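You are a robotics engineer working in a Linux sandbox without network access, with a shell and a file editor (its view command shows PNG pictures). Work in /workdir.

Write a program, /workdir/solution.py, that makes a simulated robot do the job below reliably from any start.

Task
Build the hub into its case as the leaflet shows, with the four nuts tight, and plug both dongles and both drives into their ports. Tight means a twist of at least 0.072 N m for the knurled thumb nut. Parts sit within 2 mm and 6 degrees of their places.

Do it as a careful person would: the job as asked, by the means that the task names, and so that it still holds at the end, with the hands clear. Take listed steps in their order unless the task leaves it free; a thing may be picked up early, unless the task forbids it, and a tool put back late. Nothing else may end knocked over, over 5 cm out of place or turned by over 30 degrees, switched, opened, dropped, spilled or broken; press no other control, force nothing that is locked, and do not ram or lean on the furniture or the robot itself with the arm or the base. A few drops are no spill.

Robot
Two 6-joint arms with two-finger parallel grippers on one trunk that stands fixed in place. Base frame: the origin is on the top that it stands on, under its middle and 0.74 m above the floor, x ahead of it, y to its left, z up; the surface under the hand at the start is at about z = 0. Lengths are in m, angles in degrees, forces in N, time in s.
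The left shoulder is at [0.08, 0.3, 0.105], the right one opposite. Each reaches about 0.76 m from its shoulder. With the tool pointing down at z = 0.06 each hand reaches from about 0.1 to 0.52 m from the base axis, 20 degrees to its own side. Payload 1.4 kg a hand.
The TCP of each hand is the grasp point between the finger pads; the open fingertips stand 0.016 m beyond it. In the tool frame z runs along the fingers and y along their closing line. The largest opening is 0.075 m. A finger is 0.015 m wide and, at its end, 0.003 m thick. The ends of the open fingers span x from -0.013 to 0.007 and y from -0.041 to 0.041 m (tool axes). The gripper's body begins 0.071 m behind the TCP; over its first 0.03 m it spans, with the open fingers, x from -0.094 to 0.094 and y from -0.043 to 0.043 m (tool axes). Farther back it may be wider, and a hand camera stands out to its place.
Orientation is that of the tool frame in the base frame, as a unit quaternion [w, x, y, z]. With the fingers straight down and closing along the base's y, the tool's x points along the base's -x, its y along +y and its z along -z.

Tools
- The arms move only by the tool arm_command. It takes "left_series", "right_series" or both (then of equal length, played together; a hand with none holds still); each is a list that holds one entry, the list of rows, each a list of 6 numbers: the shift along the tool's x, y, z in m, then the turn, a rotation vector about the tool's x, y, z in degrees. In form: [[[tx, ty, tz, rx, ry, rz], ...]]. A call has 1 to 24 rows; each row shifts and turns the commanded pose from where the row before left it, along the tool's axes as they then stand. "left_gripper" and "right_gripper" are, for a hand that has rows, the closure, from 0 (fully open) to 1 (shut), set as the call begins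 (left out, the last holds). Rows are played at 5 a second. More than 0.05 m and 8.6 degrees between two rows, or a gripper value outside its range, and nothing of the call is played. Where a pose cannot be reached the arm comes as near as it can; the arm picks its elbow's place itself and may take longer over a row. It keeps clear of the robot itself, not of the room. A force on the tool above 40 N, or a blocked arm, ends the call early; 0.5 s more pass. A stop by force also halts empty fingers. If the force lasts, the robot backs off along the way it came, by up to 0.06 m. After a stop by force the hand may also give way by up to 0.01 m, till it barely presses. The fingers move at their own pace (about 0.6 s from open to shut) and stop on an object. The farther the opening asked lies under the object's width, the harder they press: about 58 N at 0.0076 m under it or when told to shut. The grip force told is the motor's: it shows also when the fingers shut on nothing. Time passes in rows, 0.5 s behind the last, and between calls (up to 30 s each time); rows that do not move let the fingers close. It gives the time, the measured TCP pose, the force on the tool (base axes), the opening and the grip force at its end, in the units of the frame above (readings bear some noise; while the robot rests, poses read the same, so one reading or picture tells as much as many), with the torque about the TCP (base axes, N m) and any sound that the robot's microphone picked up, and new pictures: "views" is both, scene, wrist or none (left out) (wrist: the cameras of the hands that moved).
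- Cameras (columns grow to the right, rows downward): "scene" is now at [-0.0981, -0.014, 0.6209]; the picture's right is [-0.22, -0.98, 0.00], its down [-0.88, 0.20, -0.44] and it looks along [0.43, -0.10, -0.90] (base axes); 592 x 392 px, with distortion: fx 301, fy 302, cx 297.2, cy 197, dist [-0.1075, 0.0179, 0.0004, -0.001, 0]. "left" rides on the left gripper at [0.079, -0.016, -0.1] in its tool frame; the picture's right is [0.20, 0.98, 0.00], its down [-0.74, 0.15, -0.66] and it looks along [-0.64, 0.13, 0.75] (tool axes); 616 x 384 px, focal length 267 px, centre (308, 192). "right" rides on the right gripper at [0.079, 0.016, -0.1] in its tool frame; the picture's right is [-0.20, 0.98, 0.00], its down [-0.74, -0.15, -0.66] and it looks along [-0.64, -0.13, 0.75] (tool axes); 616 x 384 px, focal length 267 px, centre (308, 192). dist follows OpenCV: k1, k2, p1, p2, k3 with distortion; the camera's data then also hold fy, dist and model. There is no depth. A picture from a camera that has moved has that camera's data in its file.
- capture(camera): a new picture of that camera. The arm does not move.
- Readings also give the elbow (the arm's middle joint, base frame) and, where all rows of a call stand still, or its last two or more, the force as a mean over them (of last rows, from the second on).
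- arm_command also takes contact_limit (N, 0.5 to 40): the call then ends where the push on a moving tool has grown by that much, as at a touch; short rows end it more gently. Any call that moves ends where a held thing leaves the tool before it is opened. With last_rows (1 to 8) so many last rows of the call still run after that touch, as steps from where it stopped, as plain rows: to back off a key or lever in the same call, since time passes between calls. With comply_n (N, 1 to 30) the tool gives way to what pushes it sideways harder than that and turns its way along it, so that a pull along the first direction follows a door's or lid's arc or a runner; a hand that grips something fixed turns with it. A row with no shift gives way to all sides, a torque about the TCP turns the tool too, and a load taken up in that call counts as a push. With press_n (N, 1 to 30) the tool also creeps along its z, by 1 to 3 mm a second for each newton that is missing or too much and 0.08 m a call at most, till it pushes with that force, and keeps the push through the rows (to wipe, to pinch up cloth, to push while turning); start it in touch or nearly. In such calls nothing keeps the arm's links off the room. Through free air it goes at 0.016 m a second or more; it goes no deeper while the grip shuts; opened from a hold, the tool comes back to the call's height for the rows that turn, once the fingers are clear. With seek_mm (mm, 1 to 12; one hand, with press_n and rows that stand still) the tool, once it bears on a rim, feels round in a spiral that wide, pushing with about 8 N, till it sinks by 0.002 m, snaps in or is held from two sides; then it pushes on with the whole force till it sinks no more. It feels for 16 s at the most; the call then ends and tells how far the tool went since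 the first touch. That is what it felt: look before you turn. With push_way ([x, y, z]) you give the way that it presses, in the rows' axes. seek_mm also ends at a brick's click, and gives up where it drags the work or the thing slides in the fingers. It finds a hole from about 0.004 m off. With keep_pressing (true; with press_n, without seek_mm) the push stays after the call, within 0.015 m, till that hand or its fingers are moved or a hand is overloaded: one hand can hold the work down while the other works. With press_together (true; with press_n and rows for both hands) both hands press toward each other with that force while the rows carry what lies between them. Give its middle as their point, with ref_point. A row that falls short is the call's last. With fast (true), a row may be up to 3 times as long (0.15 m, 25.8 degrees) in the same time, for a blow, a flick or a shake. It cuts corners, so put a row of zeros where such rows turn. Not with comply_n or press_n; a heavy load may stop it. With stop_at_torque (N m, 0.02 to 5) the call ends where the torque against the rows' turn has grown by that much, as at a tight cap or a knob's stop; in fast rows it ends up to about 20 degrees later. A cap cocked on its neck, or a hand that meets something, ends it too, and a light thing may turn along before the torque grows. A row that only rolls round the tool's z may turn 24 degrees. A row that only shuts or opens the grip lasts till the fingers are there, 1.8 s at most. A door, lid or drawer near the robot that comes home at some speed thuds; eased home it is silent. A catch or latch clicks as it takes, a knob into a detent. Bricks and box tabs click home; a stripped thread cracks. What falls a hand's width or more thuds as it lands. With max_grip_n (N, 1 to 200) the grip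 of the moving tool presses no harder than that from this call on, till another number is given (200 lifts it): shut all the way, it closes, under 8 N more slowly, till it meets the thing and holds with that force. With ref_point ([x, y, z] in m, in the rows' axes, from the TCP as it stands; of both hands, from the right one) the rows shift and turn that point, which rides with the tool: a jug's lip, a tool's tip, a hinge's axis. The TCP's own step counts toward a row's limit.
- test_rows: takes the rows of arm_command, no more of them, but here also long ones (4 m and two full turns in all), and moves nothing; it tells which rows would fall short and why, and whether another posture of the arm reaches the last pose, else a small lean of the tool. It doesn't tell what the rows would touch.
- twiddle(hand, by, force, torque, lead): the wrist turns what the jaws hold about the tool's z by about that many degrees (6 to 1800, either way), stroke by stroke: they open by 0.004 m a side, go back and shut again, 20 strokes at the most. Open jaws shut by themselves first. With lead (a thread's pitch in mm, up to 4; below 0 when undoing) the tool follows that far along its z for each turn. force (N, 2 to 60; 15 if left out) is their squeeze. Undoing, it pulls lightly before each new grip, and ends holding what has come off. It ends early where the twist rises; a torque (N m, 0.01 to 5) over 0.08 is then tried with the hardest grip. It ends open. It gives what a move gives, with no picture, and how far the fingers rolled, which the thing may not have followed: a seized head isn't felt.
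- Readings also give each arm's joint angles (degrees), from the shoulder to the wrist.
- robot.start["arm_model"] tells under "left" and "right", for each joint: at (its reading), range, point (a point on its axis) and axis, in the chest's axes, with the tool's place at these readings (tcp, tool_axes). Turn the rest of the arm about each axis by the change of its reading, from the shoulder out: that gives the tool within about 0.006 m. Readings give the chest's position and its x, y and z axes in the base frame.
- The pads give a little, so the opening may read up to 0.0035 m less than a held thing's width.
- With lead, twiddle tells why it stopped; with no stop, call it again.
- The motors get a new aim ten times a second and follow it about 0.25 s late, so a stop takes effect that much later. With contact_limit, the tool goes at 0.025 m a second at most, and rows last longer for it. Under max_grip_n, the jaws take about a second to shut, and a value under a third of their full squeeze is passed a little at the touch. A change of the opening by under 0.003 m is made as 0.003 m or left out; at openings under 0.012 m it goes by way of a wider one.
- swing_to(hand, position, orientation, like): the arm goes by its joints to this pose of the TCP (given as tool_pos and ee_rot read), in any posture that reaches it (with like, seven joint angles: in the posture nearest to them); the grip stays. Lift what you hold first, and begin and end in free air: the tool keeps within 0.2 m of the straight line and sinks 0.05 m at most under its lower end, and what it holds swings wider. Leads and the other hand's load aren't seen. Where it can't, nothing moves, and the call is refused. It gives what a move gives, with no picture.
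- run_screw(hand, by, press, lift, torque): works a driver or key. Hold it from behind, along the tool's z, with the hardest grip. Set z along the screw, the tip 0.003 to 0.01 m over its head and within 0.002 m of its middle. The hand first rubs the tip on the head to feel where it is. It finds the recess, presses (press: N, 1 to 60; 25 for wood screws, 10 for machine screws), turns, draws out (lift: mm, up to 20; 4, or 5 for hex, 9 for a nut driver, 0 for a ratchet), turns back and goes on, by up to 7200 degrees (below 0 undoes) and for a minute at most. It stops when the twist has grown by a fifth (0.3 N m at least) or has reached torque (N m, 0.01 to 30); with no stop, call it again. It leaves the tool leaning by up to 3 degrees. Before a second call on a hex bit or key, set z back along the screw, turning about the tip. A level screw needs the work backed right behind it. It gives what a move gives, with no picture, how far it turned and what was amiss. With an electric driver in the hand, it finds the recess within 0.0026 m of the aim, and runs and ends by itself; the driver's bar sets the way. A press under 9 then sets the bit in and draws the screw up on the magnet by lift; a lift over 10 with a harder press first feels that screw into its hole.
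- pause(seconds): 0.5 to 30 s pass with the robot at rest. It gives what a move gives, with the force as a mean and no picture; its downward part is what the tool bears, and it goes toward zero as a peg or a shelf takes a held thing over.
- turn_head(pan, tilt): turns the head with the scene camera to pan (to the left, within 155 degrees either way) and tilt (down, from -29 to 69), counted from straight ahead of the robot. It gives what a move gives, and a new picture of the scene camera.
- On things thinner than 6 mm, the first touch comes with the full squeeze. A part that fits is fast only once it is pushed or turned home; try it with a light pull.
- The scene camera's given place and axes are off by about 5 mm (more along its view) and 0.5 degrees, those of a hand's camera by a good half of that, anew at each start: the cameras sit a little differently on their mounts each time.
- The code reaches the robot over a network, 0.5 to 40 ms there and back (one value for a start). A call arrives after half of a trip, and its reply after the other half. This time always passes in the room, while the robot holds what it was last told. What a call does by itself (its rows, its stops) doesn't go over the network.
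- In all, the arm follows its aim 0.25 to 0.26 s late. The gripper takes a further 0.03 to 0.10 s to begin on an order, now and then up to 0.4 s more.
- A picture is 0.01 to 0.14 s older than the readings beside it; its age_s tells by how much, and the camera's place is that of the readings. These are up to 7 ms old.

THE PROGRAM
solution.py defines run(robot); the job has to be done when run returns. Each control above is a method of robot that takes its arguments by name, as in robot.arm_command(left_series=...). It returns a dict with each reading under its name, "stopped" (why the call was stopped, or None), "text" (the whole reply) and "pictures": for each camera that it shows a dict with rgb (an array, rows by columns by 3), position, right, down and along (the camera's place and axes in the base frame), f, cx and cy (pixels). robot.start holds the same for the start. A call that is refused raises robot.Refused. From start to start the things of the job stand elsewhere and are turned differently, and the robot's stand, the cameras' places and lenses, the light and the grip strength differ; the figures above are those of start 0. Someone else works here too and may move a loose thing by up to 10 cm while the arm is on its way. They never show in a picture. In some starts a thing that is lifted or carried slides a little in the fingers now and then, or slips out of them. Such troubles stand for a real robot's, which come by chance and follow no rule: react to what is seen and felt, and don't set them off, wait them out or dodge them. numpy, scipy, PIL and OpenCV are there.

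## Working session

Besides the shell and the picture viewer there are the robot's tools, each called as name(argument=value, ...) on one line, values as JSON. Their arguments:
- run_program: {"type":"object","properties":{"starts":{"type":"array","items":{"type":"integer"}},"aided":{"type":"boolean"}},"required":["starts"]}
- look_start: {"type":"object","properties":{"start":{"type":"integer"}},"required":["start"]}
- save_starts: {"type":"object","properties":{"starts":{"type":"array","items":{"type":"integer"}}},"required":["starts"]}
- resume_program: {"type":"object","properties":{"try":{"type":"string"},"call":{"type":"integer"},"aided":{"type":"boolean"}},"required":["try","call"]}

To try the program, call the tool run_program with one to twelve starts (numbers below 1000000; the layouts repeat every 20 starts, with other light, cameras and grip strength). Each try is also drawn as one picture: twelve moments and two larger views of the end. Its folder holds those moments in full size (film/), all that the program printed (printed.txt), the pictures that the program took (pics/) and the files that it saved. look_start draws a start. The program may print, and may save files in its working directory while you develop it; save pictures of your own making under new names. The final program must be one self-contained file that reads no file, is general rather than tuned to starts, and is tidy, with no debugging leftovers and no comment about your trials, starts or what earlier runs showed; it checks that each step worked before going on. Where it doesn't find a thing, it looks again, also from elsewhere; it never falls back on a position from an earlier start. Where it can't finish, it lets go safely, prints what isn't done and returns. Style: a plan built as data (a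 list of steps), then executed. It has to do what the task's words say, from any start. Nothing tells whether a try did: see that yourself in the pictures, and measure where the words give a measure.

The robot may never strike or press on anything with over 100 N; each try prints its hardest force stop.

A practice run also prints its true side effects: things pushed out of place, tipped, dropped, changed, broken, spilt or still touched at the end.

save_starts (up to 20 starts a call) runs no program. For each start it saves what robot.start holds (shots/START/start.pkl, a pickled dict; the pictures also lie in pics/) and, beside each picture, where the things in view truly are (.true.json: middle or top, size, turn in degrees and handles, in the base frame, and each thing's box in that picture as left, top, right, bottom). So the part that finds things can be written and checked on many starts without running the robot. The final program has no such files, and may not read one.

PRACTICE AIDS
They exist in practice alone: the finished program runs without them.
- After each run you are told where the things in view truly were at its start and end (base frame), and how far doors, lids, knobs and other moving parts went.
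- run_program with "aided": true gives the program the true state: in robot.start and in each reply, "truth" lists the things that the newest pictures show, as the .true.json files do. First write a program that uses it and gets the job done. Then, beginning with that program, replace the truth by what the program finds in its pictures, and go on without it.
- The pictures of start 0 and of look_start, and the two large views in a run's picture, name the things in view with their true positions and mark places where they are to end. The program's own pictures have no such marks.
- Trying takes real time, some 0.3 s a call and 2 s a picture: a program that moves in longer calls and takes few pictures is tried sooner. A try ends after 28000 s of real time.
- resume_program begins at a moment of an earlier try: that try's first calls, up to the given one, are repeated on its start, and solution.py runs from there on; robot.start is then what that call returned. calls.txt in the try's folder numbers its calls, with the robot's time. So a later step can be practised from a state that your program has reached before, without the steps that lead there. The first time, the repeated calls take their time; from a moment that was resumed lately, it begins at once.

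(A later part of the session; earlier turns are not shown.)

```bash
cd /workdir && cat src/70_skills.py
```

```text
# ---------------------------------------------------------------- handling parts


class Handler(Finder):
    """Takes parts, carries them and lays them down."""

    def check_load(self, arm, view, touching=None):
        """Corrects how the part sits in the jaws. Along `touching` (world axes) its place is known from a touch."""
        part, spreads = arm.load, [np.diag([0.4, 0.15, 0.4, 0, 1, 0]), np.diag([2, 0.2, 2, 0, 6, 0])]
        if touching is not None:
            way = touching @ arm.pose[:3, :3]
            for spread in spreads:
                spread[:3, 0], spread[:3, 2] = 3 * spread[0, 0] * unit(np.cross((0, 1, 0), way)), 0.2 * way
        fits = []
        for spread in spreads:
            fits.append(Fit(view, view.bodies, [part], {part: along_axes(part.pose, spread)}, search=(1.5, 1), spacing=1.5))
            fits[-1].undo()
        fit = fits[int(fits[1].share > fits[0].share + 0.15)]
        fit.put(fit.values * (fit.share > 0.3))
        return fit

    def pick(self, move):
        arm, part, pegged = move.arm, move.part, is_pegged(move.part)
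        rise = apply(part.pose, part.kind.points)[:, 2].max() - lowest(part.pose @ move.grasp, FINGER_POINTS) + 3
        self.travel(arm, arm.eased(shift(z=[rise + 5]) @ part.pose @ move.grasp)[0], width=move.width + 2 * GAP)
        fit = locate(self.look(arm), part, (3, 3, 0, 0, 0, 9), [part.kind.dim])
        if not fit.holds and len(fit.good) > 15:
            self.lose(part, part.pose[:3, 3])
            raise Trouble(f'the {part.kind.name} is not where it was')
        goal = part.pose @ move.grasp
        arm.settle(arm.eased(shift(z=[rise]) @ goal)[0], within=1.5)
        arm.settle(goal, within=1.0)
        arm.grip(move.width - part.kind.squeeze)
        if arm.squeeze < 4 or not move.width - 4.5 < arm.width < np.ptp(apply(inv(move.grasp), part.kind.points)[:, 1]) + 1:
            self.lose(part, part.pose[:3, 3])
            raise Trouble(f'the jaws did not close on the {part.kind.name}')
        self.loose.remove(part)
        part.hold(inv(move.grasp))
        arm.load = part
        # Pressed on its support, the part is at a known height, and so one picture tells how it sits in the jaws.
        arm.follow([shift(z=-3) @ goal] * 2, pace=2)
        view = self.look(arm, strained=True)
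        part.pose = twist(twist_of(arm.mount @ inv(view.pose) @ goal) * (1, 0, 1, 0, 1, 0)) @ part.pose
        self.check_load(arm, view, touching=UP)
        if pegged:
            self.pull_off(arm, goal)
        arm.follow(arm.eased(shift(z=[7.5, 16]) @ goal), pace=4)
        if np.linalg.norm((part.pose - inv(move.grasp))[:3, 3]) > 4:
            raise Trouble(f'the {part.kind.name} sits badly in the jaws')

    def pull_off(self, arm, goal):
        """Lifts a spacer from its peg. One that binds would drag the board along, so it is twisted till it comes."""
        for angle in (20, -25, 30, -20, 25, -30):
            arm.follow(arm.eased(shift(z=[7.5, 7.5]) @ goal), pace=2.5)
            miss = arm.miss(goal)
            if miss[2] < -3.5:
                return
            say('   binds', miss, arm.force)
            arm.follow(arm.eased(frame(pos=2 * miss * (1, 1, 0)) @ goal @ spin(z=[0, angle, -angle, 0])), pace=3)
        arm.follow([goal] * 2, pace=3)
        self.lose(arm.load, goal[:3, 3])
        self.let_go(arm)
        raise Trouble('the spacer does not come off its peg')

    def let_go(self, arm):
        arm.load = None
        arm.grip(arm.width + 2 * GAP)

    def rise(self, arm):
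        arm.follow(arm.eased(shift(z=[7, 14, 20]) @ arm.pose), pace=7)

    def put_down(self, move):
        arm, kind = move.arm, move.part.kind
        goal = move.goal @ move.grasp
        self.travel(arm, arm.eased(shift(z=[10]) @ goal)[0])
        self.check_load(arm, self.look(arm))
        under = min(lowest(goal @ arm.load.pose, kind.points), lowest(goal, FINGER_POINTS))
        arm.settle(shift(z=MAT + 4 - under) @ goal, within=2)
        arm.follow([shift(z=MAT - 1.5 - under) @ goal] * 2, pace=2)
        self.loose.append(at_rest(kind, arm.pose @ arm.load.pose))
        self.let_go(arm)
        self.rise(arm)

    def free_spots(self, part):
        """Places on the mat with room for the fingers; first those that both arms reach well."""
        spots = triple(*grid(np.arange(-125, 126, 25), np.arange(-200, 201, 25), MAT))
        spots = spots[np.all(np.abs(spots[:, :2]) < BOARD - 0.6 * part.kind.radius - 15, axis=1)]
        spots = spots[self.terrain(22, without=part).room(frame(pos=spots), np.zeros((1, 3))) > -1]
        return spots[np.argsort(np.max([np.linalg.norm(spots - arm.foot, axis=1) for arm in self.arms], 0))][:40:2]

    def lay_aside(self, part, picks):
        """The move that lays a part on the mat in one of these grasps."""
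        planner = Planner(self, part)
        for spot in self.free_spots(part) if picks else []:
            for move in planner.to_ground(part, spot, picks):
                return move
        raise Trouble(f'no hand can move the {part.kind.name}')

    def dislodge(self, part):
        """Gets a part out of a corner in which no proper grasp fits, and looks how it has come to lie."""
        try:
            move = self.lay_aside(part, list(Planner(self, part).picks(part, CRAMPED)))
        except Trouble:
            self.lose(part, part.pose[:3, 3])
            raise
        self.pick(move)
        self.put_down(move)
        self.lose(self.loose[-1], move.goal[:3, 3])
        self.search()

    def fetch(self, kind, seat, way, back, liking):
        """Takes a part of this kind in a grasp that suits its seat, by way of the mat if there is none as it lies."""
        seating = CASE @ seat, back * way, liking
        for _ in range(6):
            parts = self.find(kind)
            move = best_of(Planner(self, part).to_seat(part, *seating) for part in parts)
            if move:
                self.pick(move)
                move.way = way
                return move
            moves = (Planner(self, part).stopover(part, self.free_spots(part), *seating) for part in parts)
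            move = next(filter(None, moves), None)
            if move:
                self.pick(move)
                self.put_down(move)
            else:
                self.dislodge(parts[0])
        raise Trouble(f'the {kind.name} does not come to lie so that it can be taken')

    def clear_hands(self):
        """Takes the hands off whatever they touch; what they still hold is laid on the mat."""
        for arm in self.arms:
            if arm.has_lost_load:
                self.lose(arm.load, apply(arm.pose, TIP))
                arm.load = None
        for arm in sorted(self.arms, key=lambda arm: arm.load is None):
            if not arm.parked:
                arm.press(arm.pose, 0 * UP)
                if arm.load and arm.load.kind.front:
                    # A plug is drawn back first; if it stays in its port, it is left there.
                    clear = frame(pos=-14 * (arm.pose @ arm.load.pose)[:3, 0]) @ arm.pose
                    arm.follow([clear] * 2, pace=3)
                    if np.linalg.norm(arm.miss(clear)) > 9:
                        arm.load = None
                if not arm.load and arm.squeeze > 4 and arm.width > 2:
                    self.let_go(arm)
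                self.rise(arm)
        for arm in self.arms:
            if arm.load:
                self.put_down(self.lay_aside(arm.load, [(arm, arm.width, inv(arm.load.pose)[None], np.zeros(1))]))


# ---------------------------------------------------------------- fitting parts

# How far beside the aim each further peck goes: across the jaws' closing line, and along it.
PECKS = np.vstack([np.zeros((3, 2)), ring(1.05, count=6)[[0, 3, 1, 4, 2, 5]], (0, 0), ring(2, count=10)[[0, 5, 1, 6, 4, 9, 2, 7, 3, 8]]])
STROKE = -7.5 * np.arange(30)   # the turns that a nut goes through in one grip
CONE = 1.8                      # how far a nut sinks on a post's tip before it is turned
PITCH, TURNS = 0.5, 9           # a nut's thread, and the turns within which it must get tight
TWIST = 0.13                    # N m; a nut is turned till it takes that much more than when it runs free
SOCKET = 9.5                    # how far a plug goes in
# The rising pushes (N) on a plug, each with how far it is past the port's rim by then if it is in line.
PUSHES = [(4, 0.5), (7, 1.2), (10, 1.9), (12.5, 2.6), (15, 3.9)]
BRACE = 18                      # N with which the other hand holds the board down during the harder ones
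ATTEMPTS = 7


def outward(tools):
    """Merit of tool poses whose camera looks away from the case's middle, and so sees the held part against the mat."""
    return 3 * np.minimum((unit(tools[:, :2, 3] - CASE[:2, 3]) * -tools[:, :2, 0]).sum(1), 0.5)


def mouth_of(kind, seat):
    """How high over its seat a part meets the tips of the posts."""
    return POST_TIP - seat[2, 3] + kind.heights[0]


def sweep(arm, poses):
    """Through how many of the poses in a row the arm can go."""
    return np.minimum.accumulate(arm.leeway(poses).min(1) > 0).sum()


class Worker(Handler):
    """Puts parts in their places."""

    def __init__(self, robot):
        super().__init__(robot)
        self.threaded, self.twists = None, []   # the move of a nut that is on its post, and its twist every 30 degrees
        self.rim = 0.0                          # the least depth at which the plug in hand has been stopped

    def seat_of(self, move, back=0.0):
        return self.case.pose @ inv(CASE) @ frame(pos=np.multiply.outer(back, move.way)) @ move.goal

    def aim(self, move, back):
        """The tool's pose that holds the part that far back from its seat."""
        return self.seat_of(move, back) @ inv(move.part.pose)

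    def line_ups(self, move, mouth):
        """Lines the part up where it begins to enter, `mouth` back from its seat, again and again with small side steps."""
        arm = move.arm
        for across, along in PECKS[:7] if move.part.kind.is_round else PECKS:
            arm.follow([self.aim(move, mouth + 5)], pace=3)
            view = self.look(arm)
            if not view.placed:
                raise Trouble('the case is not where it was')
            self.check_load(arm, view)
            jaws = arm.pose[:3, 1]
            aside = frame(pos=along * jaws + across * np.cross(move.way, jaws))
            arm.approach(aside @ self.aim(move, mouth + 3), 5 * move.way)
            say('   peck', across, along)
            yield aside
        raise Trouble(f'the {move.part.kind.name} does not go in')

    def slip_on(self, move, mouth, depth, lead=0.0):
        """Pecks at the posts with the part till it goes on. One with a `lead` goes on only that far, as a picture has to tell."""
        arm, part = move.arm, move.part
        self.travel(arm, arm.eased(self.aim(move, [mouth + 9]))[0])
        for aside in self.line_ups(move, mouth):
            for further in (0, 5):
                arm.follow([aside @ self.aim(move, mouth - depth - further)] * 2, pace=1.5)
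                miss = arm.miss(self.aim(move, mouth))
                say('   pecked', miss, arm.force)
                if not lead and miss[2] > min(5.5, mouth - 2) and np.linalg.norm(miss[:2]) < 2.5:
                    return
                if lead or not part.kind.is_round or not 2.5 < miss[2] < 5.5:
                    break
            if miss[2] < 5 and part.kind.is_round:
                view = self.look(arm, strained=True)
                self.check_load(arm, view)
                tool = view.pose @ inv(arm.mount)
                placed = tool @ part.pose
                off = (self.seat_of(move, mouth - lead) - placed)[:3, 3]
                say('   blocked', off, np.cross(unit((placed - view.pose)[:3, 3]), off))
                if lead and np.linalg.norm(np.cross(unit((placed - view.pose)[:3, 3]), off)) < 0.55:
                    part.pose = inv(tool) @ frame(pos=off) @ placed
                    return
                part.pose = inv(tool) @ shift(z=off[2] + lead - 0.3) @ placed
                self.check_load(arm, view, touching=UP)

    def stack(self, kind, seat):
        """Slips a spacer or a plate over the posts and down to its seat."""
        mouth = mouth_of(kind, seat)
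        move = self.fetch(kind, seat, UP, mouth + 4, lambda arm, tools: kind.is_round * outward(tools) - 0.08 * np.abs(tilt_of(tools) - 12))
        self.slip_on(move, mouth, min(9, mouth + 2))
        move.arm.follow([self.aim(move, -0.5)] * 2, pace=3)
        say('   down', move.arm.miss(self.aim(move, 0)), move.arm.force)
        self.let_go(move.arm)

    def stroke(self, move, height, hold):
        """Turns the nut as far as the wrist allows or till it is tight, opens the jaws, and tells whether it is tight."""
        arm, twists = move.arm, self.twists
        poses = self.seat_of(move, height) @ spin(z=STROKE) @ hold
        for last in range(4, max(sweep(arm, poses) - 1, 5), 4):
            arm.follow(poses[last - 3:last + 1])
            twists.append(arm.torque[2])
            if len(twists) > 20 and twists[-1] > np.median(twists) + TWIST:
                arm.follow([poses[last] @ inv(hold) @ spin(z=-7) @ hold])
                say('   tight', arm.torque[2], np.median(twists), np.array(twists[-12:]), len(twists))
                self.let_go(arm)
                return True
        self.let_go(arm)
        arm.follow(shift(z=1) @ poses[last::-1])
        return False

    def screw(self, kind, seat):
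        """Sets a nut on its post and turns it down, stroke by stroke, till the twist has risen enough."""
        def liking(arm, tools):
            roll = arm.sign * arm.joints_for(tools)[:, 5]
            turned = CASE @ seat @ spin(z=-60) @ inv(CASE @ seat) @ tools
            fine = (np.abs(tilt_of(tools)) < 6) & (roll > 45) & (arm.leeway(turned).min(1) > 0)
            return np.where(fine, -np.abs(tilt_of(tools)) - 0.05 * np.abs(roll - 100), -np.inf)

        mouth = mouth_of(kind, seat)
        if not self.threaded:
            move = self.fetch(kind, seat, UP, mouth + 2, liking)
            self.slip_on(move, mouth, 6, lead=CONE)
            self.threaded, self.twists, move.arm.load = move, [], None
            self.stroke(move, mouth - CONE - 2, inv(move.part.pose))
        move, arm, enough = self.threaded, self.threaded.arm, len(self.twists) + 12 * TURNS
        nut = Part(kind, self.seat_of(move, mouth))
        holds = inv(nut.pose) @ grasps(nut, *grid(YAWS, (0, 2.5, 5)))
        hold = max(holds, key=lambda hold: sweep(arm, nut.pose @ spin(z=STROKE) @ hold) - abs(tilt_of(hold)))
        say('   hold', sweep(arm, nut.pose @ spin(z=STROKE) @ hold), tilt_of(hold), len(self.twists))
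        self.travel(arm, arm.eased(self.seat_of(move, [mouth + 8]) @ hold)[0], width=move.width + 2 * GAP)
        while len(self.twists) < enough:
            height = max(mouth - CONE - PITCH * len(self.twists) / 12, 0.3)
            self.look(arm)
            arm.settle(self.seat_of(move, height) @ hold, within=1.2)
            arm.grip(move.width - 9)
            if arm.width < move.width - 4:
                self.threaded = None
                self.lose(move.part, CASE[:3, 3])
                raise Trouble('the nut has fallen off its post')
            if self.stroke(move, height, hold):
                self.threaded = None
                return
        raise Trouble('the nut does not get tight')

    def brace(self, arm):
        """Presses the board down near the edge on the arm's own side, so that a push does not slide it."""
        x, y, yaws, tilts = grid(np.arange(-120, 121, 30), (170, 200), (-30, 0, 30), (0, 15))
        tools = shift(x, y * arm.sign, MAT) @ attitude(yaws, tilts) @ frame(pos=-TIP)
        merits = Planner(self, None).rate(arm, shift(z=2) @ tools, 20) + 0.05 * y - 0.01 * np.abs(x)
        arm.parked, goal = False, tools[merits.argmax()]
        self.fly(arm, shift(z=15) @ goal, width=0)
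        arm.follow([shift(z=-2) @ goal] * 2, pace=2.5)
        arm.press(goal, -BRACE * UP)

    def push_home(self, move, aside):
        """Pushes a plug ever harder while it gives, till it snaps home. A share of the push goes down, so that the case does not tip."""
        arm, mouth = move.arm, self.aim(move, SOCKET)
        arm.follow([aside @ self.aim(move, SOCKET - 3)] * 2, pace=1.5)
        depth, depths = arm.miss(mouth) @ move.way, []
        for force, least in PUSHES:
            if force > 8 and not arm.mate.push.any():
                self.brace(arm.mate)
            arm.press(aside @ self.aim(move, max(SOCKET - depth - 2, 2)), -force * (move.way + 0.17 * UP))
            depth = arm.miss(mouth) @ move.way
            depths.append(depth)
            self.rim = np.clip(depth, -1.5, self.rim)
            if 'snap' in arm.heard or depth < self.rim + least or np.linalg.norm(arm.miss(mouth) - depth * move.way) > 3.2:
                break
        say('   pushed', np.array(depths), twist_of(inv(self.seat_of(move, SOCKET)) @ arm.pose @ move.part.pose), arm.heard)

    def draw_back(self, move):
        """Takes a plug that has not snapped home straight out of the port again."""
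        arm, clear = move.arm, self.aim(move, SOCKET + 3)
        for pull in (0, 3):
            if arm.miss(clear) @ move.way > 2:
                arm.press(frame(pos=move.way * (arm.miss(clear) @ move.way)) @ arm.pose, pull * move.way)
        arm.relax()

    def plug_in(self, kind, seat):
        """Pushes a plug into its port with the hand on that side, while the other one holds the board."""
        def liking(arm, tools):
            return -0.03 * np.abs(tilt_of(tools) - 25) - (0 if arm.sign * seat[1, 3] > 0 else np.inf)

        move = self.fetch(kind, seat, -seat[:3, 0], SOCKET + 9, liking)
        arm, self.rim = move.arm, 0.3
        arm.heard = arm.mate.heard = ''
        self.travel(arm, self.aim(move, SOCKET + 9))
        for aside in self.line_ups(move, SOCKET):
            with contextlib.suppress(Trouble):
                self.push_home(move, aside)
            for each in (arm, arm.mate):
                each.unsettle(1.0 * (not arm.mate.parked))
                each.relax()
            if 'snap' in arm.heard + arm.mate.heard:
                break
            self.draw_back(move)
        arm.load = None

    def confirm(self, kind, seat):
        """Tells by pictures whether a part is at its seat; if so, it counts to the case from then on."""
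        place = (CASE @ seat)[:3, 3]
        nearest = min(self.arms, key=lambda arm: np.linalg.norm(apply(arm.pose, TIP) - place))
        for view in itertools.chain([self.look(nearest)], self.tour(place[None], np.ones(1), 4)):
            part = Part(kind, self.case.pose @ seat)
            fit = locate(view, part, (0.3, 2, 0.5, 0, 0, 0) if kind.front else (0.4, 0.4, 2, 0, 0, 1), [kind.dim])
            off = np.linalg.norm((part.pose - self.case.pose @ seat)[:3, 3])
            say('   confirm', fit.share, len(fit.good), (part.pose - self.case.pose @ seat)[:3, 3])
            if fit.holds and off < 2:
                self.case.solids = self.case.solids + [solid.moved(seat) for solid in kind.solids]
                return True
        self.lose(part, place)
        return False

    def carry_out(self, skill, kind, seat):
        """Does one step of the plan, and begins again from where things are if something goes wrong."""
        self.failed, fitted, trouble = [], False, None
        for _ in range(ATTEMPTS):
            try:
                if trouble and not fitted:
                    self.clear_hands()
                    self.search()
                if not fitted:
                    getattr(self, skill)(kind, seat)
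                    fitted = True
                self.clear_hands()
                if self.confirm(kind, seat):
                    return
                fitted, trouble = False, Trouble(f'the {kind.name} is not at its seat')
            except Trouble as latest:
                trouble = latest
                self.failed.append(self.attempted)
            say('RETRY', trouble)
        raise trouble

    def prepare(self):
        for arm in self.arms:
            self.get_bearings(arm)
        self.search()

    def finish(self):
        """Leaves the hands empty and clear of the work, as far as they can move."""
        for action in [self.clear_hands] + [functools.partial(self.park, arm) for arm in self.arms]:
            try:
                action()
            except (Trouble, self.robot.Refused) as trouble:
                print(f'While clearing the hands: {trouble}.')
```

```bash
cd /workdir && cat src/50_bench.py src/65_find.py src/90_run.py
```

```text
# ---------------------------------------------------------------- the bench


class Terrain:
    """The height of what stands on the bench, on a 1 mm grid, with everything widened by a margin."""

    CORNER, SIZE = np.array([-450, -650]), np.array([800, 1300])

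    def __init__(self, bodies, margin):
        self.heights = np.zeros(self.SIZE[::-1], np.float32)
        pieces = [apply(body.pose, solid.points) for body in bodies for solid in body.solids]
        for points in sorted(pieces, key=lambda points: points[:, 2].max()):
            outline = cv2.convexHull(np.round(8 * (points[:, :2] - self.CORNER)).astype(np.int32))
            cv2.fillConvexPoly(self.heights, outline, points[:, 2].max(), shift=3)
            cv2.polylines(self.heights, [outline], True, points[:, 2].max(), round(2 * margin), shift=3)
        leaflet = 1.37 * (np.arange(self.SIZE[0]) + self.CORNER[0] - BOARD[0] - 15 + margin)
        np.maximum(self.heights, leaflet.astype(np.float32), out=self.heights)

    def room(self, poses, points):
        """For each pose, how high the lowest of the points stays above what is under it."""
        if len(poses) > 200:
            return np.concatenate([self.room(some, points) for some in np.array_split(poses, len(poses) // 100)])
        placed = apply(poses, points)
        cells = np.clip(placed[..., :2] - self.CORNER + 0.5, 0, self.SIZE - 1).astype(int)
        return (placed[..., 2] - self.heights[cells[..., 1], cells[..., 0]]).min(-1)


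def ground_at(point):
    return np.where(np.all(np.abs(point[..., :2]) < BOARD, axis=-1), MAT, 0.0)


class Bench:
    """What is known of the board, the parts and the arms; it looks, and moves the arms through free air."""

    def __init__(self, robot):
        self.robot = robot
        self.table = Body([box((-2000, 2000), (-2000, 2000), (-9, 0), TABLE, sharp=False)])
        self.board, self.case = make_board(), make_case()
        self.loose = [Part(kind, pose) for kind, pose in STANDS]
        self.attempted, self.failed = None, []      # the tool's latest goal, and those at which something went wrong
        self.dice = np.random.default_rng(1)
        base = self.find_base()
        self.arms = [Arm(robot, side, base) for side in ('left', 'right')]
        self.arms[1].mate, self.arms[0].mate = self.arms
        self.plates = Body([box((15, 106), (195 * b, 410 * b), (0, 4), BLACK, sharp=False) for b in SIGNS], base)

    def find_base(self):
        """Where the robot stands in the world frame, from the green mat as the scene camera sees it."""
        turned = (self.robot.turn_head(pan=pan, tilt=62) for pan in (0, 25, -25))
        for reply in itertools.chain([self.robot.start], turned):
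            view, marks = View(reply['pictures']['scene']), [self.board, self.case]
            tones = tone(cv2.GaussianBlur(view.rgb, (0, 0), 1))
            green = np.all((tones - np.median(tones, axis=(0, 1)))[..., 1:] < (-0.13, 0), axis=-1)
            _, labels, stats, _ = cv2.connectedComponentsWithStats(np.uint8(green))
            places = view.on_level(np.indices(view.size).T, MAT)[..., :2].astype(np.float32)
            for label in 1 + np.argsort(-stats[1:, cv2.CC_STAT_AREA])[:3]:
                middle, _, angle = cv2.minAreaRect(places[labels == label])
                view.pose = inv(shift(*middle) @ spin(z=(angle + 45) % 90 - 45)) @ view.given
                if Fit(view, [self.table] + marks, marks, {view: (5, 5, 8, 0.4, 0.4, 1)}, (6, 4, 3, 2), gap=1).share > 0.4:
                    base = view.pose @ inv(view.given)
                    level = spin(z=heading(base[:3, 0]))
                    return frame(level[:3, :3], -apply(level, inv(base)[:3, 3]) * (1, 1, 0))
        raise Trouble('the board is not in view')

    def bodies(self, arm):
        return [self.table, self.plates, self.board, self.case] + self.loose + fingers(arm.width) + [arm.load] * bool(arm.load)

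    def terrain(self, margin, without=None, mast=58):
        """The kit, the robot's mast, and room for whatever lies on the table further out."""
        mast = Body([prism(ring(mast, count=12), 0, 900, BLACK)], self.arms[0].base)
        aside = Body([box((-200, 300), (b * near, b * 700), (0, height), TABLE) for b in SIGNS for near, height in ((295, 65), (460, 145))])
        board = Body([box(*np.outer(BOARD - inset, SIGNS), (0, top), WOOD) for inset, top in ((0, 8), (1.5, 9.5))] + self.board.solids[1:])
        return Terrain([self.plates, board, self.case, mast, aside] + [part for part in self.loose if part is not without], margin)

    def guard(self, margin):
        """The room about the case that the gripper's body keeps out of."""
        return Terrain([Body(self.case.solids, shift(z=8) @ self.case.pose)], margin)

    def look(self, arm, strained=False):
        """Takes a picture with the hand's camera, and corrects by it where the case is and, unless it is strained, the arm."""
        view = arm.capture()
        view.bodies = self.bodies(arm)
        marks = [self.board, self.case] + [part for part in self.loose if part.kind not in (NUT, LONG, HUB)]
        usual, tries = arm.doubt, []
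        for slid in (1.5 * strained, 6, 25):    # how far the board may have slid
            arm.doubt = usual.copy()
            arm.unsettle(slid, strained)
            spread = arm.camera_spread()[0]
            sharp = np.linalg.norm(spread.T * (1, 1, 1, 3, 3, 3)) < 2.5
            self.case.pose = CASE
            fit = Fit(view, view.bodies, marks, {view: spread, self.case: (0.4, 0.4, 0, 0, 0, 0.7)}, search=() if sharp else (4, 2, 1))
            fit.undo()
            tries.append((fit.share - 0.08 * len(tries), fit, arm.doubt))
            if fit.share > 0.62 or len(fit.good) < 250:
                break
        _, fit, arm.doubt = max(tries, key=lambda each: each[0])
        view.placed = fit.share > 0.4
        fit.put(fit.values * view.placed)
        if view.placed and not strained:
            arm.learn(fit)
        else:
            arm.doubt = usual
        return view

    def travel(self, arm, goal, width=None):
        """Takes the hand up, over all that is in its way, and down to the goal. The other hand makes way."""
        if not arm.mate.parked:
            self.park(arm.mate)
        arm.parked, self.attempted = False, goal
        self.fly(arm, goal, width)

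    def park(self, arm):
        self.fly(arm, frame(pos=arm.foot * (1, 1, 0)) @ spin(z=40 * arm.sign) @ shift(250, 0, 190) @ attitude(0, 25))
        arm.parked = True

    def route(self, arm, goal, points):
        """Poses that lead over all that is in the way; if the mast is, they swing out from it."""
        terrain, guard = self.terrain(8, mast=46), self.guard(17)
        count = int(max(np.linalg.norm(arm.miss(goal)) / 20, np.abs(arm.joints_for(goal) - arm.joints).max() / 6)) + 2
        for detour in (0, 3, 6):
            swing = np.pad(np.full(count, 20.0 * detour), detour, 'linear_ramp')
            poses = shift(x=swing) @ arm.between(goal, np.pad(np.linspace(0, 1, count), detour, 'edge'))
            outward = 2 * np.maximum(6 - arm.leeway(poses[1:-1])[:, 6:7], 0) * unit((poses[1:-1, :3, 3] - arm.foot) * (1, 1, 0))
            poses[1:-1, :3, 3] += outward
            for _ in range(2):
                heights = apply(poses, TIP)[:, 2]
                lacking = np.maximum(0, 8 - np.minimum(terrain.room(poses, points), guard.room(poses, PALM_POINTS) + 8))
                lacking[[0, -1]] *= lacking[[0, -1]] < 250
                wanted = heights + lacking
                wanted = np.max([wanted, np.r_[wanted[1:], 0], np.r_[0, wanted[:-1]]], 0)
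                wanted = np.minimum(np.maximum.accumulate(wanted), np.maximum.accumulate(wanted[::-1])[::-1])
                if wanted.max() > 250:
                    break
                poses = arm.eased(shift(z=wanted - heights) @ poses)
            else:
                return [poses[0], *poses, poses[-1], goal]
        raise Trouble('there is no way for the hand')

    def fly(self, arm, goal, width=None):
        """Goes to the goal by its route. The jaws take the new width only once they are clear of everything."""
        changes = width is not None and abs(width - arm.width) > 1
        widths = np.linspace(arm.width, width, 3) if changes else [arm.width]
        points = np.vstack([hand_points(each) for each in widths])
        if arm.load:
            points = np.vstack([points, apply(arm.load.pose, arm.load.kind.points)])
        poses = np.array(self.route(arm, goal, points))
        try:
            if changes:
                arm.follow(poses[:1])
            arm.follow(poses[int(changes):], width=width)
        except Trouble:
            if not arm.has_lost_load:
                arm.follow(poses[np.linalg.norm(arm.miss(poses), axis=1).argmin()::-1][1:5])
            raise
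        off = twist_of(inv(arm.read) @ arm.command)
        if np.linalg.norm(off[:3]) > 5 or np.linalg.norm(off[3:]) > 1.2:
            arm.restart()

    def viewpoints(self, arm, spots, lowest):
        """Poses over the bench that the arm can take, how well each shows each of the spots, and from what direction."""
        low, high = np.maximum(spots[:, :2].min(0) - 120, (-230, -300)), np.minimum(spots[:, :2].max(0) + 120, (170, 300))
        x, y, z, yaw, tilt, roll = self.dice.uniform((*low, lowest, -180, -40, -20), (*high, 135, 180, 30, 20), (4000, 6)).T
        poses = shift(x, y, z) @ attitude(yaw, tilt) @ spin(x=roll) @ frame(pos=-TIP)
        poses = poses[arm.leeway(poses).min(1) > 6]
        poses = poses[self.terrain(25).room(poses, hand_points(0)[::5]) > 25]
        cameras = poses @ arm.mount
        seen, lines = apply(inv(cameras), spots), unit(cameras[:, None, :3, 3] - spots)
        across, down = np.moveaxis(seen[..., :2] / np.maximum(seen[..., 2:], 1), -1, 0)
        free = (np.abs(across) < 1.05) & (np.abs(down) < 0.65) & (np.abs(across) > 0.8 * down + 0.25)
        nearness = np.interp(np.linalg.norm(seen, axis=-1), (110, 240, 380), (1.4, 0.7, 0))
        return poses, free * np.clip((lines[..., 2] - 0.45) / 0.3, 0, 1) * nearness, lines

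    def tour(self, spots, interest, count, lowest=35):
        """Views from one place after another, each of which shows much of the spots, and from a new side."""
        options = {arm: self.viewpoints(arm, spots, lowest) for arm in self.arms}
        for _ in range(count):
            gains = {arm: worth @ interest * (0.6 if arm.parked else 1) for arm, (_, worth, _) in options.items()}
            arm = max(gains, key=lambda arm: gains[arm].max(initial=-1))
            pose, shown, line = (field[gains[arm].argmax()].copy() for field in options[arm])
            for _, worth, lines in options.values():
                worth *= 1 - np.minimum(shown / 0.6, 1) * (0.75 + 0.24 * np.exp(4 * ((lines * line).sum(-1) - 1)))
            with contextlib.suppress(Trouble):
                self.travel(arm, pose, width=0)
                yield self.look(arm)

    def get_bearings(self, arm):
        """Learns the arm's errors from the board's middle, seen from several sides."""
        arm.find_mount()
        poses, worth, _ = self.viewpoints(arm, triple(*grid(np.linspace(-60, 60, 4), np.linspace(-140, 140, 7), 20)), 105)
        worth, joints, placed = worth.mean(1), arm.joints_for(poses), 0
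        for _ in range(7):
            best = worth.argmax()
            self.travel(arm, poses[best], width=0)
            placed += self.look(arm).placed
            if placed == 4:
                return
            worth *= np.clip(np.linalg.norm((joints - joints[best]) / (40, 60, 60, 40, 40, 120), axis=1), 0, 1)
        raise Trouble(f'the {arm.side} hand does not find the board')


# ---------------------------------------------------------------- finding parts

AREA = np.array([(-260, -290), (165, 290)])     # where parts may lie


def along_axes(pose, spread):
    """Deviations along and about the axes in which the pose is given, for a Fit of the thing that has this pose."""
    spread = spread if np.ndim(spread) == 2 else np.diag(spread)
    return np.kron(np.eye(2), pose[:3, :3].T) @ spread[:, spread.any(0)]


def oddness(change):
    """How clearly (0 to 1) a change of tone is more than grain or shadow."""
    scaled = change / (0.08, 0.06, 0.08)
    scaled[..., 0] = np.maximum(scaled[..., 0], -0.3 * scaled[..., 0])
    return np.clip(np.linalg.norm(scaled, axis=-1) - 1, 0, 1)


class Ground:
    """How a picture differs from the bare mat and table, where the known bodies leave these in view."""

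    def __init__(self, view):
        self.view, self.bodies = view, view.bodies + [Body([box((-94, 10), (-50, 50), (-100, -58), BLACK)], held=True)]
        pixels = np.indices(view.size, dtype=float).T
        colours = view.cast(self.bodies, pixels[::2, ::2].reshape(-1, 2))[1].reshape(pixels[::2, ::2].shape[:2] + (3,))
        places, tones = view.on_level(pixels, 0)[..., :2], tone(view.rgb)
        within = np.all((places > AREA[0]) & (places < AREA[1]), axis=-1)
        self.bare, self.change, self.open = np.zeros_like(tones), np.zeros_like(tones), np.zeros(within.shape, np.float32)
        for colour in (GREEN, TABLE):
            mask = cv2.resize(np.uint8(np.all(colours == colour, axis=-1)), tuple(view.size), interpolation=cv2.INTER_NEAREST)
            mask = within & (cv2.erode(mask, np.ones((3, 3))) > 0)
            if mask.sum() > 500:
                self.bare[mask], self.change[mask], self.open[mask] = tone(colour), tones[mask] - np.median(tones[mask], axis=0), 1
        # Shade is the median brightness nearby; covered pixels vote for black and white in turn, which cancels out.
        votes = np.where(self.open, np.clip(128 + 80 * self.change[..., 0], 0, 255), pixels.sum(-1) % 2 * 255)
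        self.change[..., 0] -= self.open * (cv2.medianBlur(np.uint8(votes), 41) - 128.0) / 80

    def shows(self, colour, bare, change):
        return 2 / (2 + (bare + change - tone(colour)) ** 2 @ TONE_TRUST) * oddness(change)

    def suspects(self, kind):
        """Places with a patch of about this kind's size and, for the small round ones, its colour; the largest first."""
        patches = np.uint8((self.shows(kind.colour, self.bare, self.change) if kind.is_round else oddness(self.change)) > 0.5)
        _, labels, _, middles = cv2.connectedComponentsWithStats(cv2.dilate(patches, np.ones((3, 3))))
        places = self.view.on_level(middles, ground_at(self.view.on_level(middles, MAT))[:, None] + kind.heights[0])
        areas = np.bincount(labels.ravel(), patches.ravel()) * self.pixel_area(places)
        return [places[k] for k in np.argsort(-areas) if 0.2 < areas[k] / kind.radius ** 2 < 4]

    def pixel_area(self, places):
        seen = apply(inv(self.view.pose), places)
        return seen[..., 2] ** 3 / np.linalg.norm(seen, axis=-1) / self.view.focal.prod()

    def likeness(self, part, offsets):
        """For each offset of the part, the area (mm2) over which the picture shows it, less that which speaks against it."""
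        view, kind = self.view, part.kind
        middles = view.pixels(apply(inv(view.pose), part.pose[:3, 3] + np.vstack([np.zeros(3), offsets])))
        area = self.pixel_area(part.pose[:3, 3])
        step = (kind.radius + 4) / 14 / np.sqrt(area)
        pixels = middles[0] + step * np.transpose(grid(*[np.arange(-16, 17)] * 2))
        _, colours, owners = view.cast([part] + self.bodies, pixels)
        spots, covered = pixels + (middles[1:] - middles[0])[:, None], owners == 0
        bare, change = view.sample(spots, self.bare), view.sample(spots, self.change)
        shown = self.shows(np.where(covered[:, None], colours, kind.colour), bare, change)
        missing = oddness(tone(colours) - bare) * (1 - oddness(change))
        gains = np.where(covered, shown - missing, -shown * (shown > 0.5))
        return (gains * (view.sample(spots, self.open) == 1) * view.inside(spots)).sum(1) * step ** 2 * area


def locate(view, part, spread, looks=None):
    """Corrects where a part lies, within deviations along and about the world's axes, in the best of its looks; gives the fit."""
    spread = np.multiply(spread, (1, 1, 1, 1, 1, not (part.kind.is_round and abs(part.pose[2, 2]) > 0.9)))
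    bodies, usual, fits = view.bodies + [part] * (part not in view.bodies), part.solids, []
    for part.solids in [usual] + [solids for solids in looks or [] if solids is not usual]:
        fits.append(Fit(view, bodies, [part], {part: along_axes(part.pose, spread)}, search=(2, 1), spacing=1.5))
        fits[-1].undo()
    fit, part.solids = max(fits, key=lambda fit: fit.share), usual
    fit.put(fit.values * fit.holds)
    return fit


def square(reach, count=13):
    return triple(*grid(*[np.linspace(-reach, reach, count)] * 2), 0)


def guesses(kind, place):
    """The poses in which a part may rest near the place, on the table, the mat or a stand, each with the offsets that it may have."""
    at_edge = np.ptp(ground_at(place + square(12))) > 0
    spots = place + (square(12, 25) if at_edge and kind.is_round else square(max(6, kind.radius / 2)))
    for ground in np.unique(ground_at(spots)):
        some = spots[ground_at(spots) == ground]
        middle = some[np.linalg.norm(some - some.mean(0), axis=1).argmin()]
        for rest, height in zip(kind.rests, kind.heights):
            for yaw in [0] if kind.is_round and rest % 180 == 0 else YAWS[:12] if kind.flips else YAWS:
                yield shift(*middle[:2], ground + height) @ spin(z=yaw) @ spin(x=rest), some - middle
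    for other, pose in STANDS + SPARE_STANDS:
        if other is kind and np.linalg.norm(pose[:2, 3] - place[:2]) < 30 + kind.radius / 2:
            yield pose, square(4)


def identify(views, kind, place):
    """The part of this kind that rests near the place as the views show it, if there is one."""
    grounds, best, merit = [Ground(view) for view in views], None, 0.55
    log = []
    for pose, offsets in guesses(kind, place):
        scores = np.mean([ground.likeness(Part(kind, pose), offsets) for ground in grounds], 0) / kind.radius ** 2
        if scores.max() > -0.3:
            part = Part(kind, frame(pos=offsets[scores.argmax()]) @ pose)
            share = np.mean([locate(view, part, (1, 1, 0, 0, 0, 5)).share for view in views])
            log.append((scores.max(), share, part))
            if share + 0.3 * scores.max() > merit:
                best, merit = part, share + 0.3 * scores.max()
    say('   identify', kind.name, place, *[f'| {lean_of(p.pose):.0f} {a:.2f} {b:.2f} {p.pose[:3, 3]} {heading(p.pose[:3, 0]):.0f}' for a, b, p in sorted(log, key=lambda t: -0.3 * t[0] - t[1])[:2]])
    return best


class Finder(Bench):
    """Keeps track of the loose parts, and looks for those that are missing."""

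    def __init__(self, robot):
        super().__init__(robot)
        self.missing = [(kind, None) for kind in 4 * (LONG, NUT)]   # with the place where each was last known to be

    def lose(self, part, place):
        self.loose = [other for other in self.loose if other is not part]
        self.missing.append((part.kind, place))

    def search(self):
        """Looks over the bench till all missing parts are found, first where they were last."""
        spots = triple(*grid(*(np.arange(low, high, 20) for low, high in (AREA + ((40, 20), (0, 0))).T)), MAT)
        interest = 1 + sum(30 * np.exp(-(np.linalg.norm(spots - place, axis=1) / 90) ** 2) for _, place in self.missing if place is not None)
        checked = []
        for view in self.tour(spots, interest * np.ones(len(spots)), 22 if self.missing else 0, lowest=75):
            ground = Ground(view)
            for kind in dict(self.missing):
                for place in ground.suspects(kind):
                    known = [part.pose[:3, 3] for part in self.loose if part.kind is kind] + checked
                    near = np.linalg.norm(place - view.pose[:3, 3]) < 320
                    if near and kind in dict(self.missing) and all(np.linalg.norm(place - other) > 9 for other in known):
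                        checked.append(place)
                        self.inspect(kind, place)
            if not self.missing:
                return

    def inspect(self, kind, place):
        """Takes a close look from three sides at what may be a missing part."""
        views = list(self.tour(place[None], np.ones(1), 3))
        part = identify(views, kind, place) if views else None
        if part and Terrain(self.loose + [self.case], 2).room(part.pose, np.zeros((1, 3))) > 0:
            self.loose.append(part)
            del self.missing[[missed for missed, _ in self.missing].index(kind)]

    def find(self, kind):
        """The loose parts of this kind, those that stand upright first."""
        if not any(part.kind is kind for part in self.loose):
            self.search()
        parts = [part for part in self.loose if part.kind is kind]
        if not parts:
            raise Trouble(f'the {kind.name} is not to be found')
        return sorted(parts, key=lambda part: tumbles(part.pose))
# ---------------------------------------------------------------- the job


def port(kind, side, end):
    """The seat of a plug in the port on the left (1) or right (-1) side, at the far (1) or near (-1) end."""
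    return shift(11.85 * end, (39 - SOCKET + kind.front) * side, 12.45) @ spin(z=-90 * side)


# Each step: the skill, the part, and its seat in the frame of the case bottom's top face.
PLAN = ([('stack', SHORT, shift(x, y, 4)) for x, y in POSTS]
        + [('stack', HUB, shift(z=8.8))]
        + [('stack', LONG, shift(x, y, 15.6)) for x, y in POSTS]
        + [('stack', COVER, shift(z=23.1))]
        + [('screw', NUT, shift(x, y, 29.1)) for x, y in POSTS]
        + [('plug_in', kind, port(kind, side, end))
           for kind, side, end in ((DONGLE, 1, -1), (DONGLE, -1, 1), (RED_DRIVE, 1, 1), (BLUE_DRIVE, -1, -1))])


def run(robot):
    worker, left = None, list(PLAN)
    try:
        worker = Worker(robot)
        worker.prepare()
        while left:
            worker.carry_out(*left[0])
            del left[0]
    except (Trouble, robot.Refused) as trouble:
        print(f'Stopped: {trouble}.')
        print('Not done:', ', '.join(f'{skill} {kind.name}' for skill, kind, _ in left))
    if worker:
        worker.finish()
```

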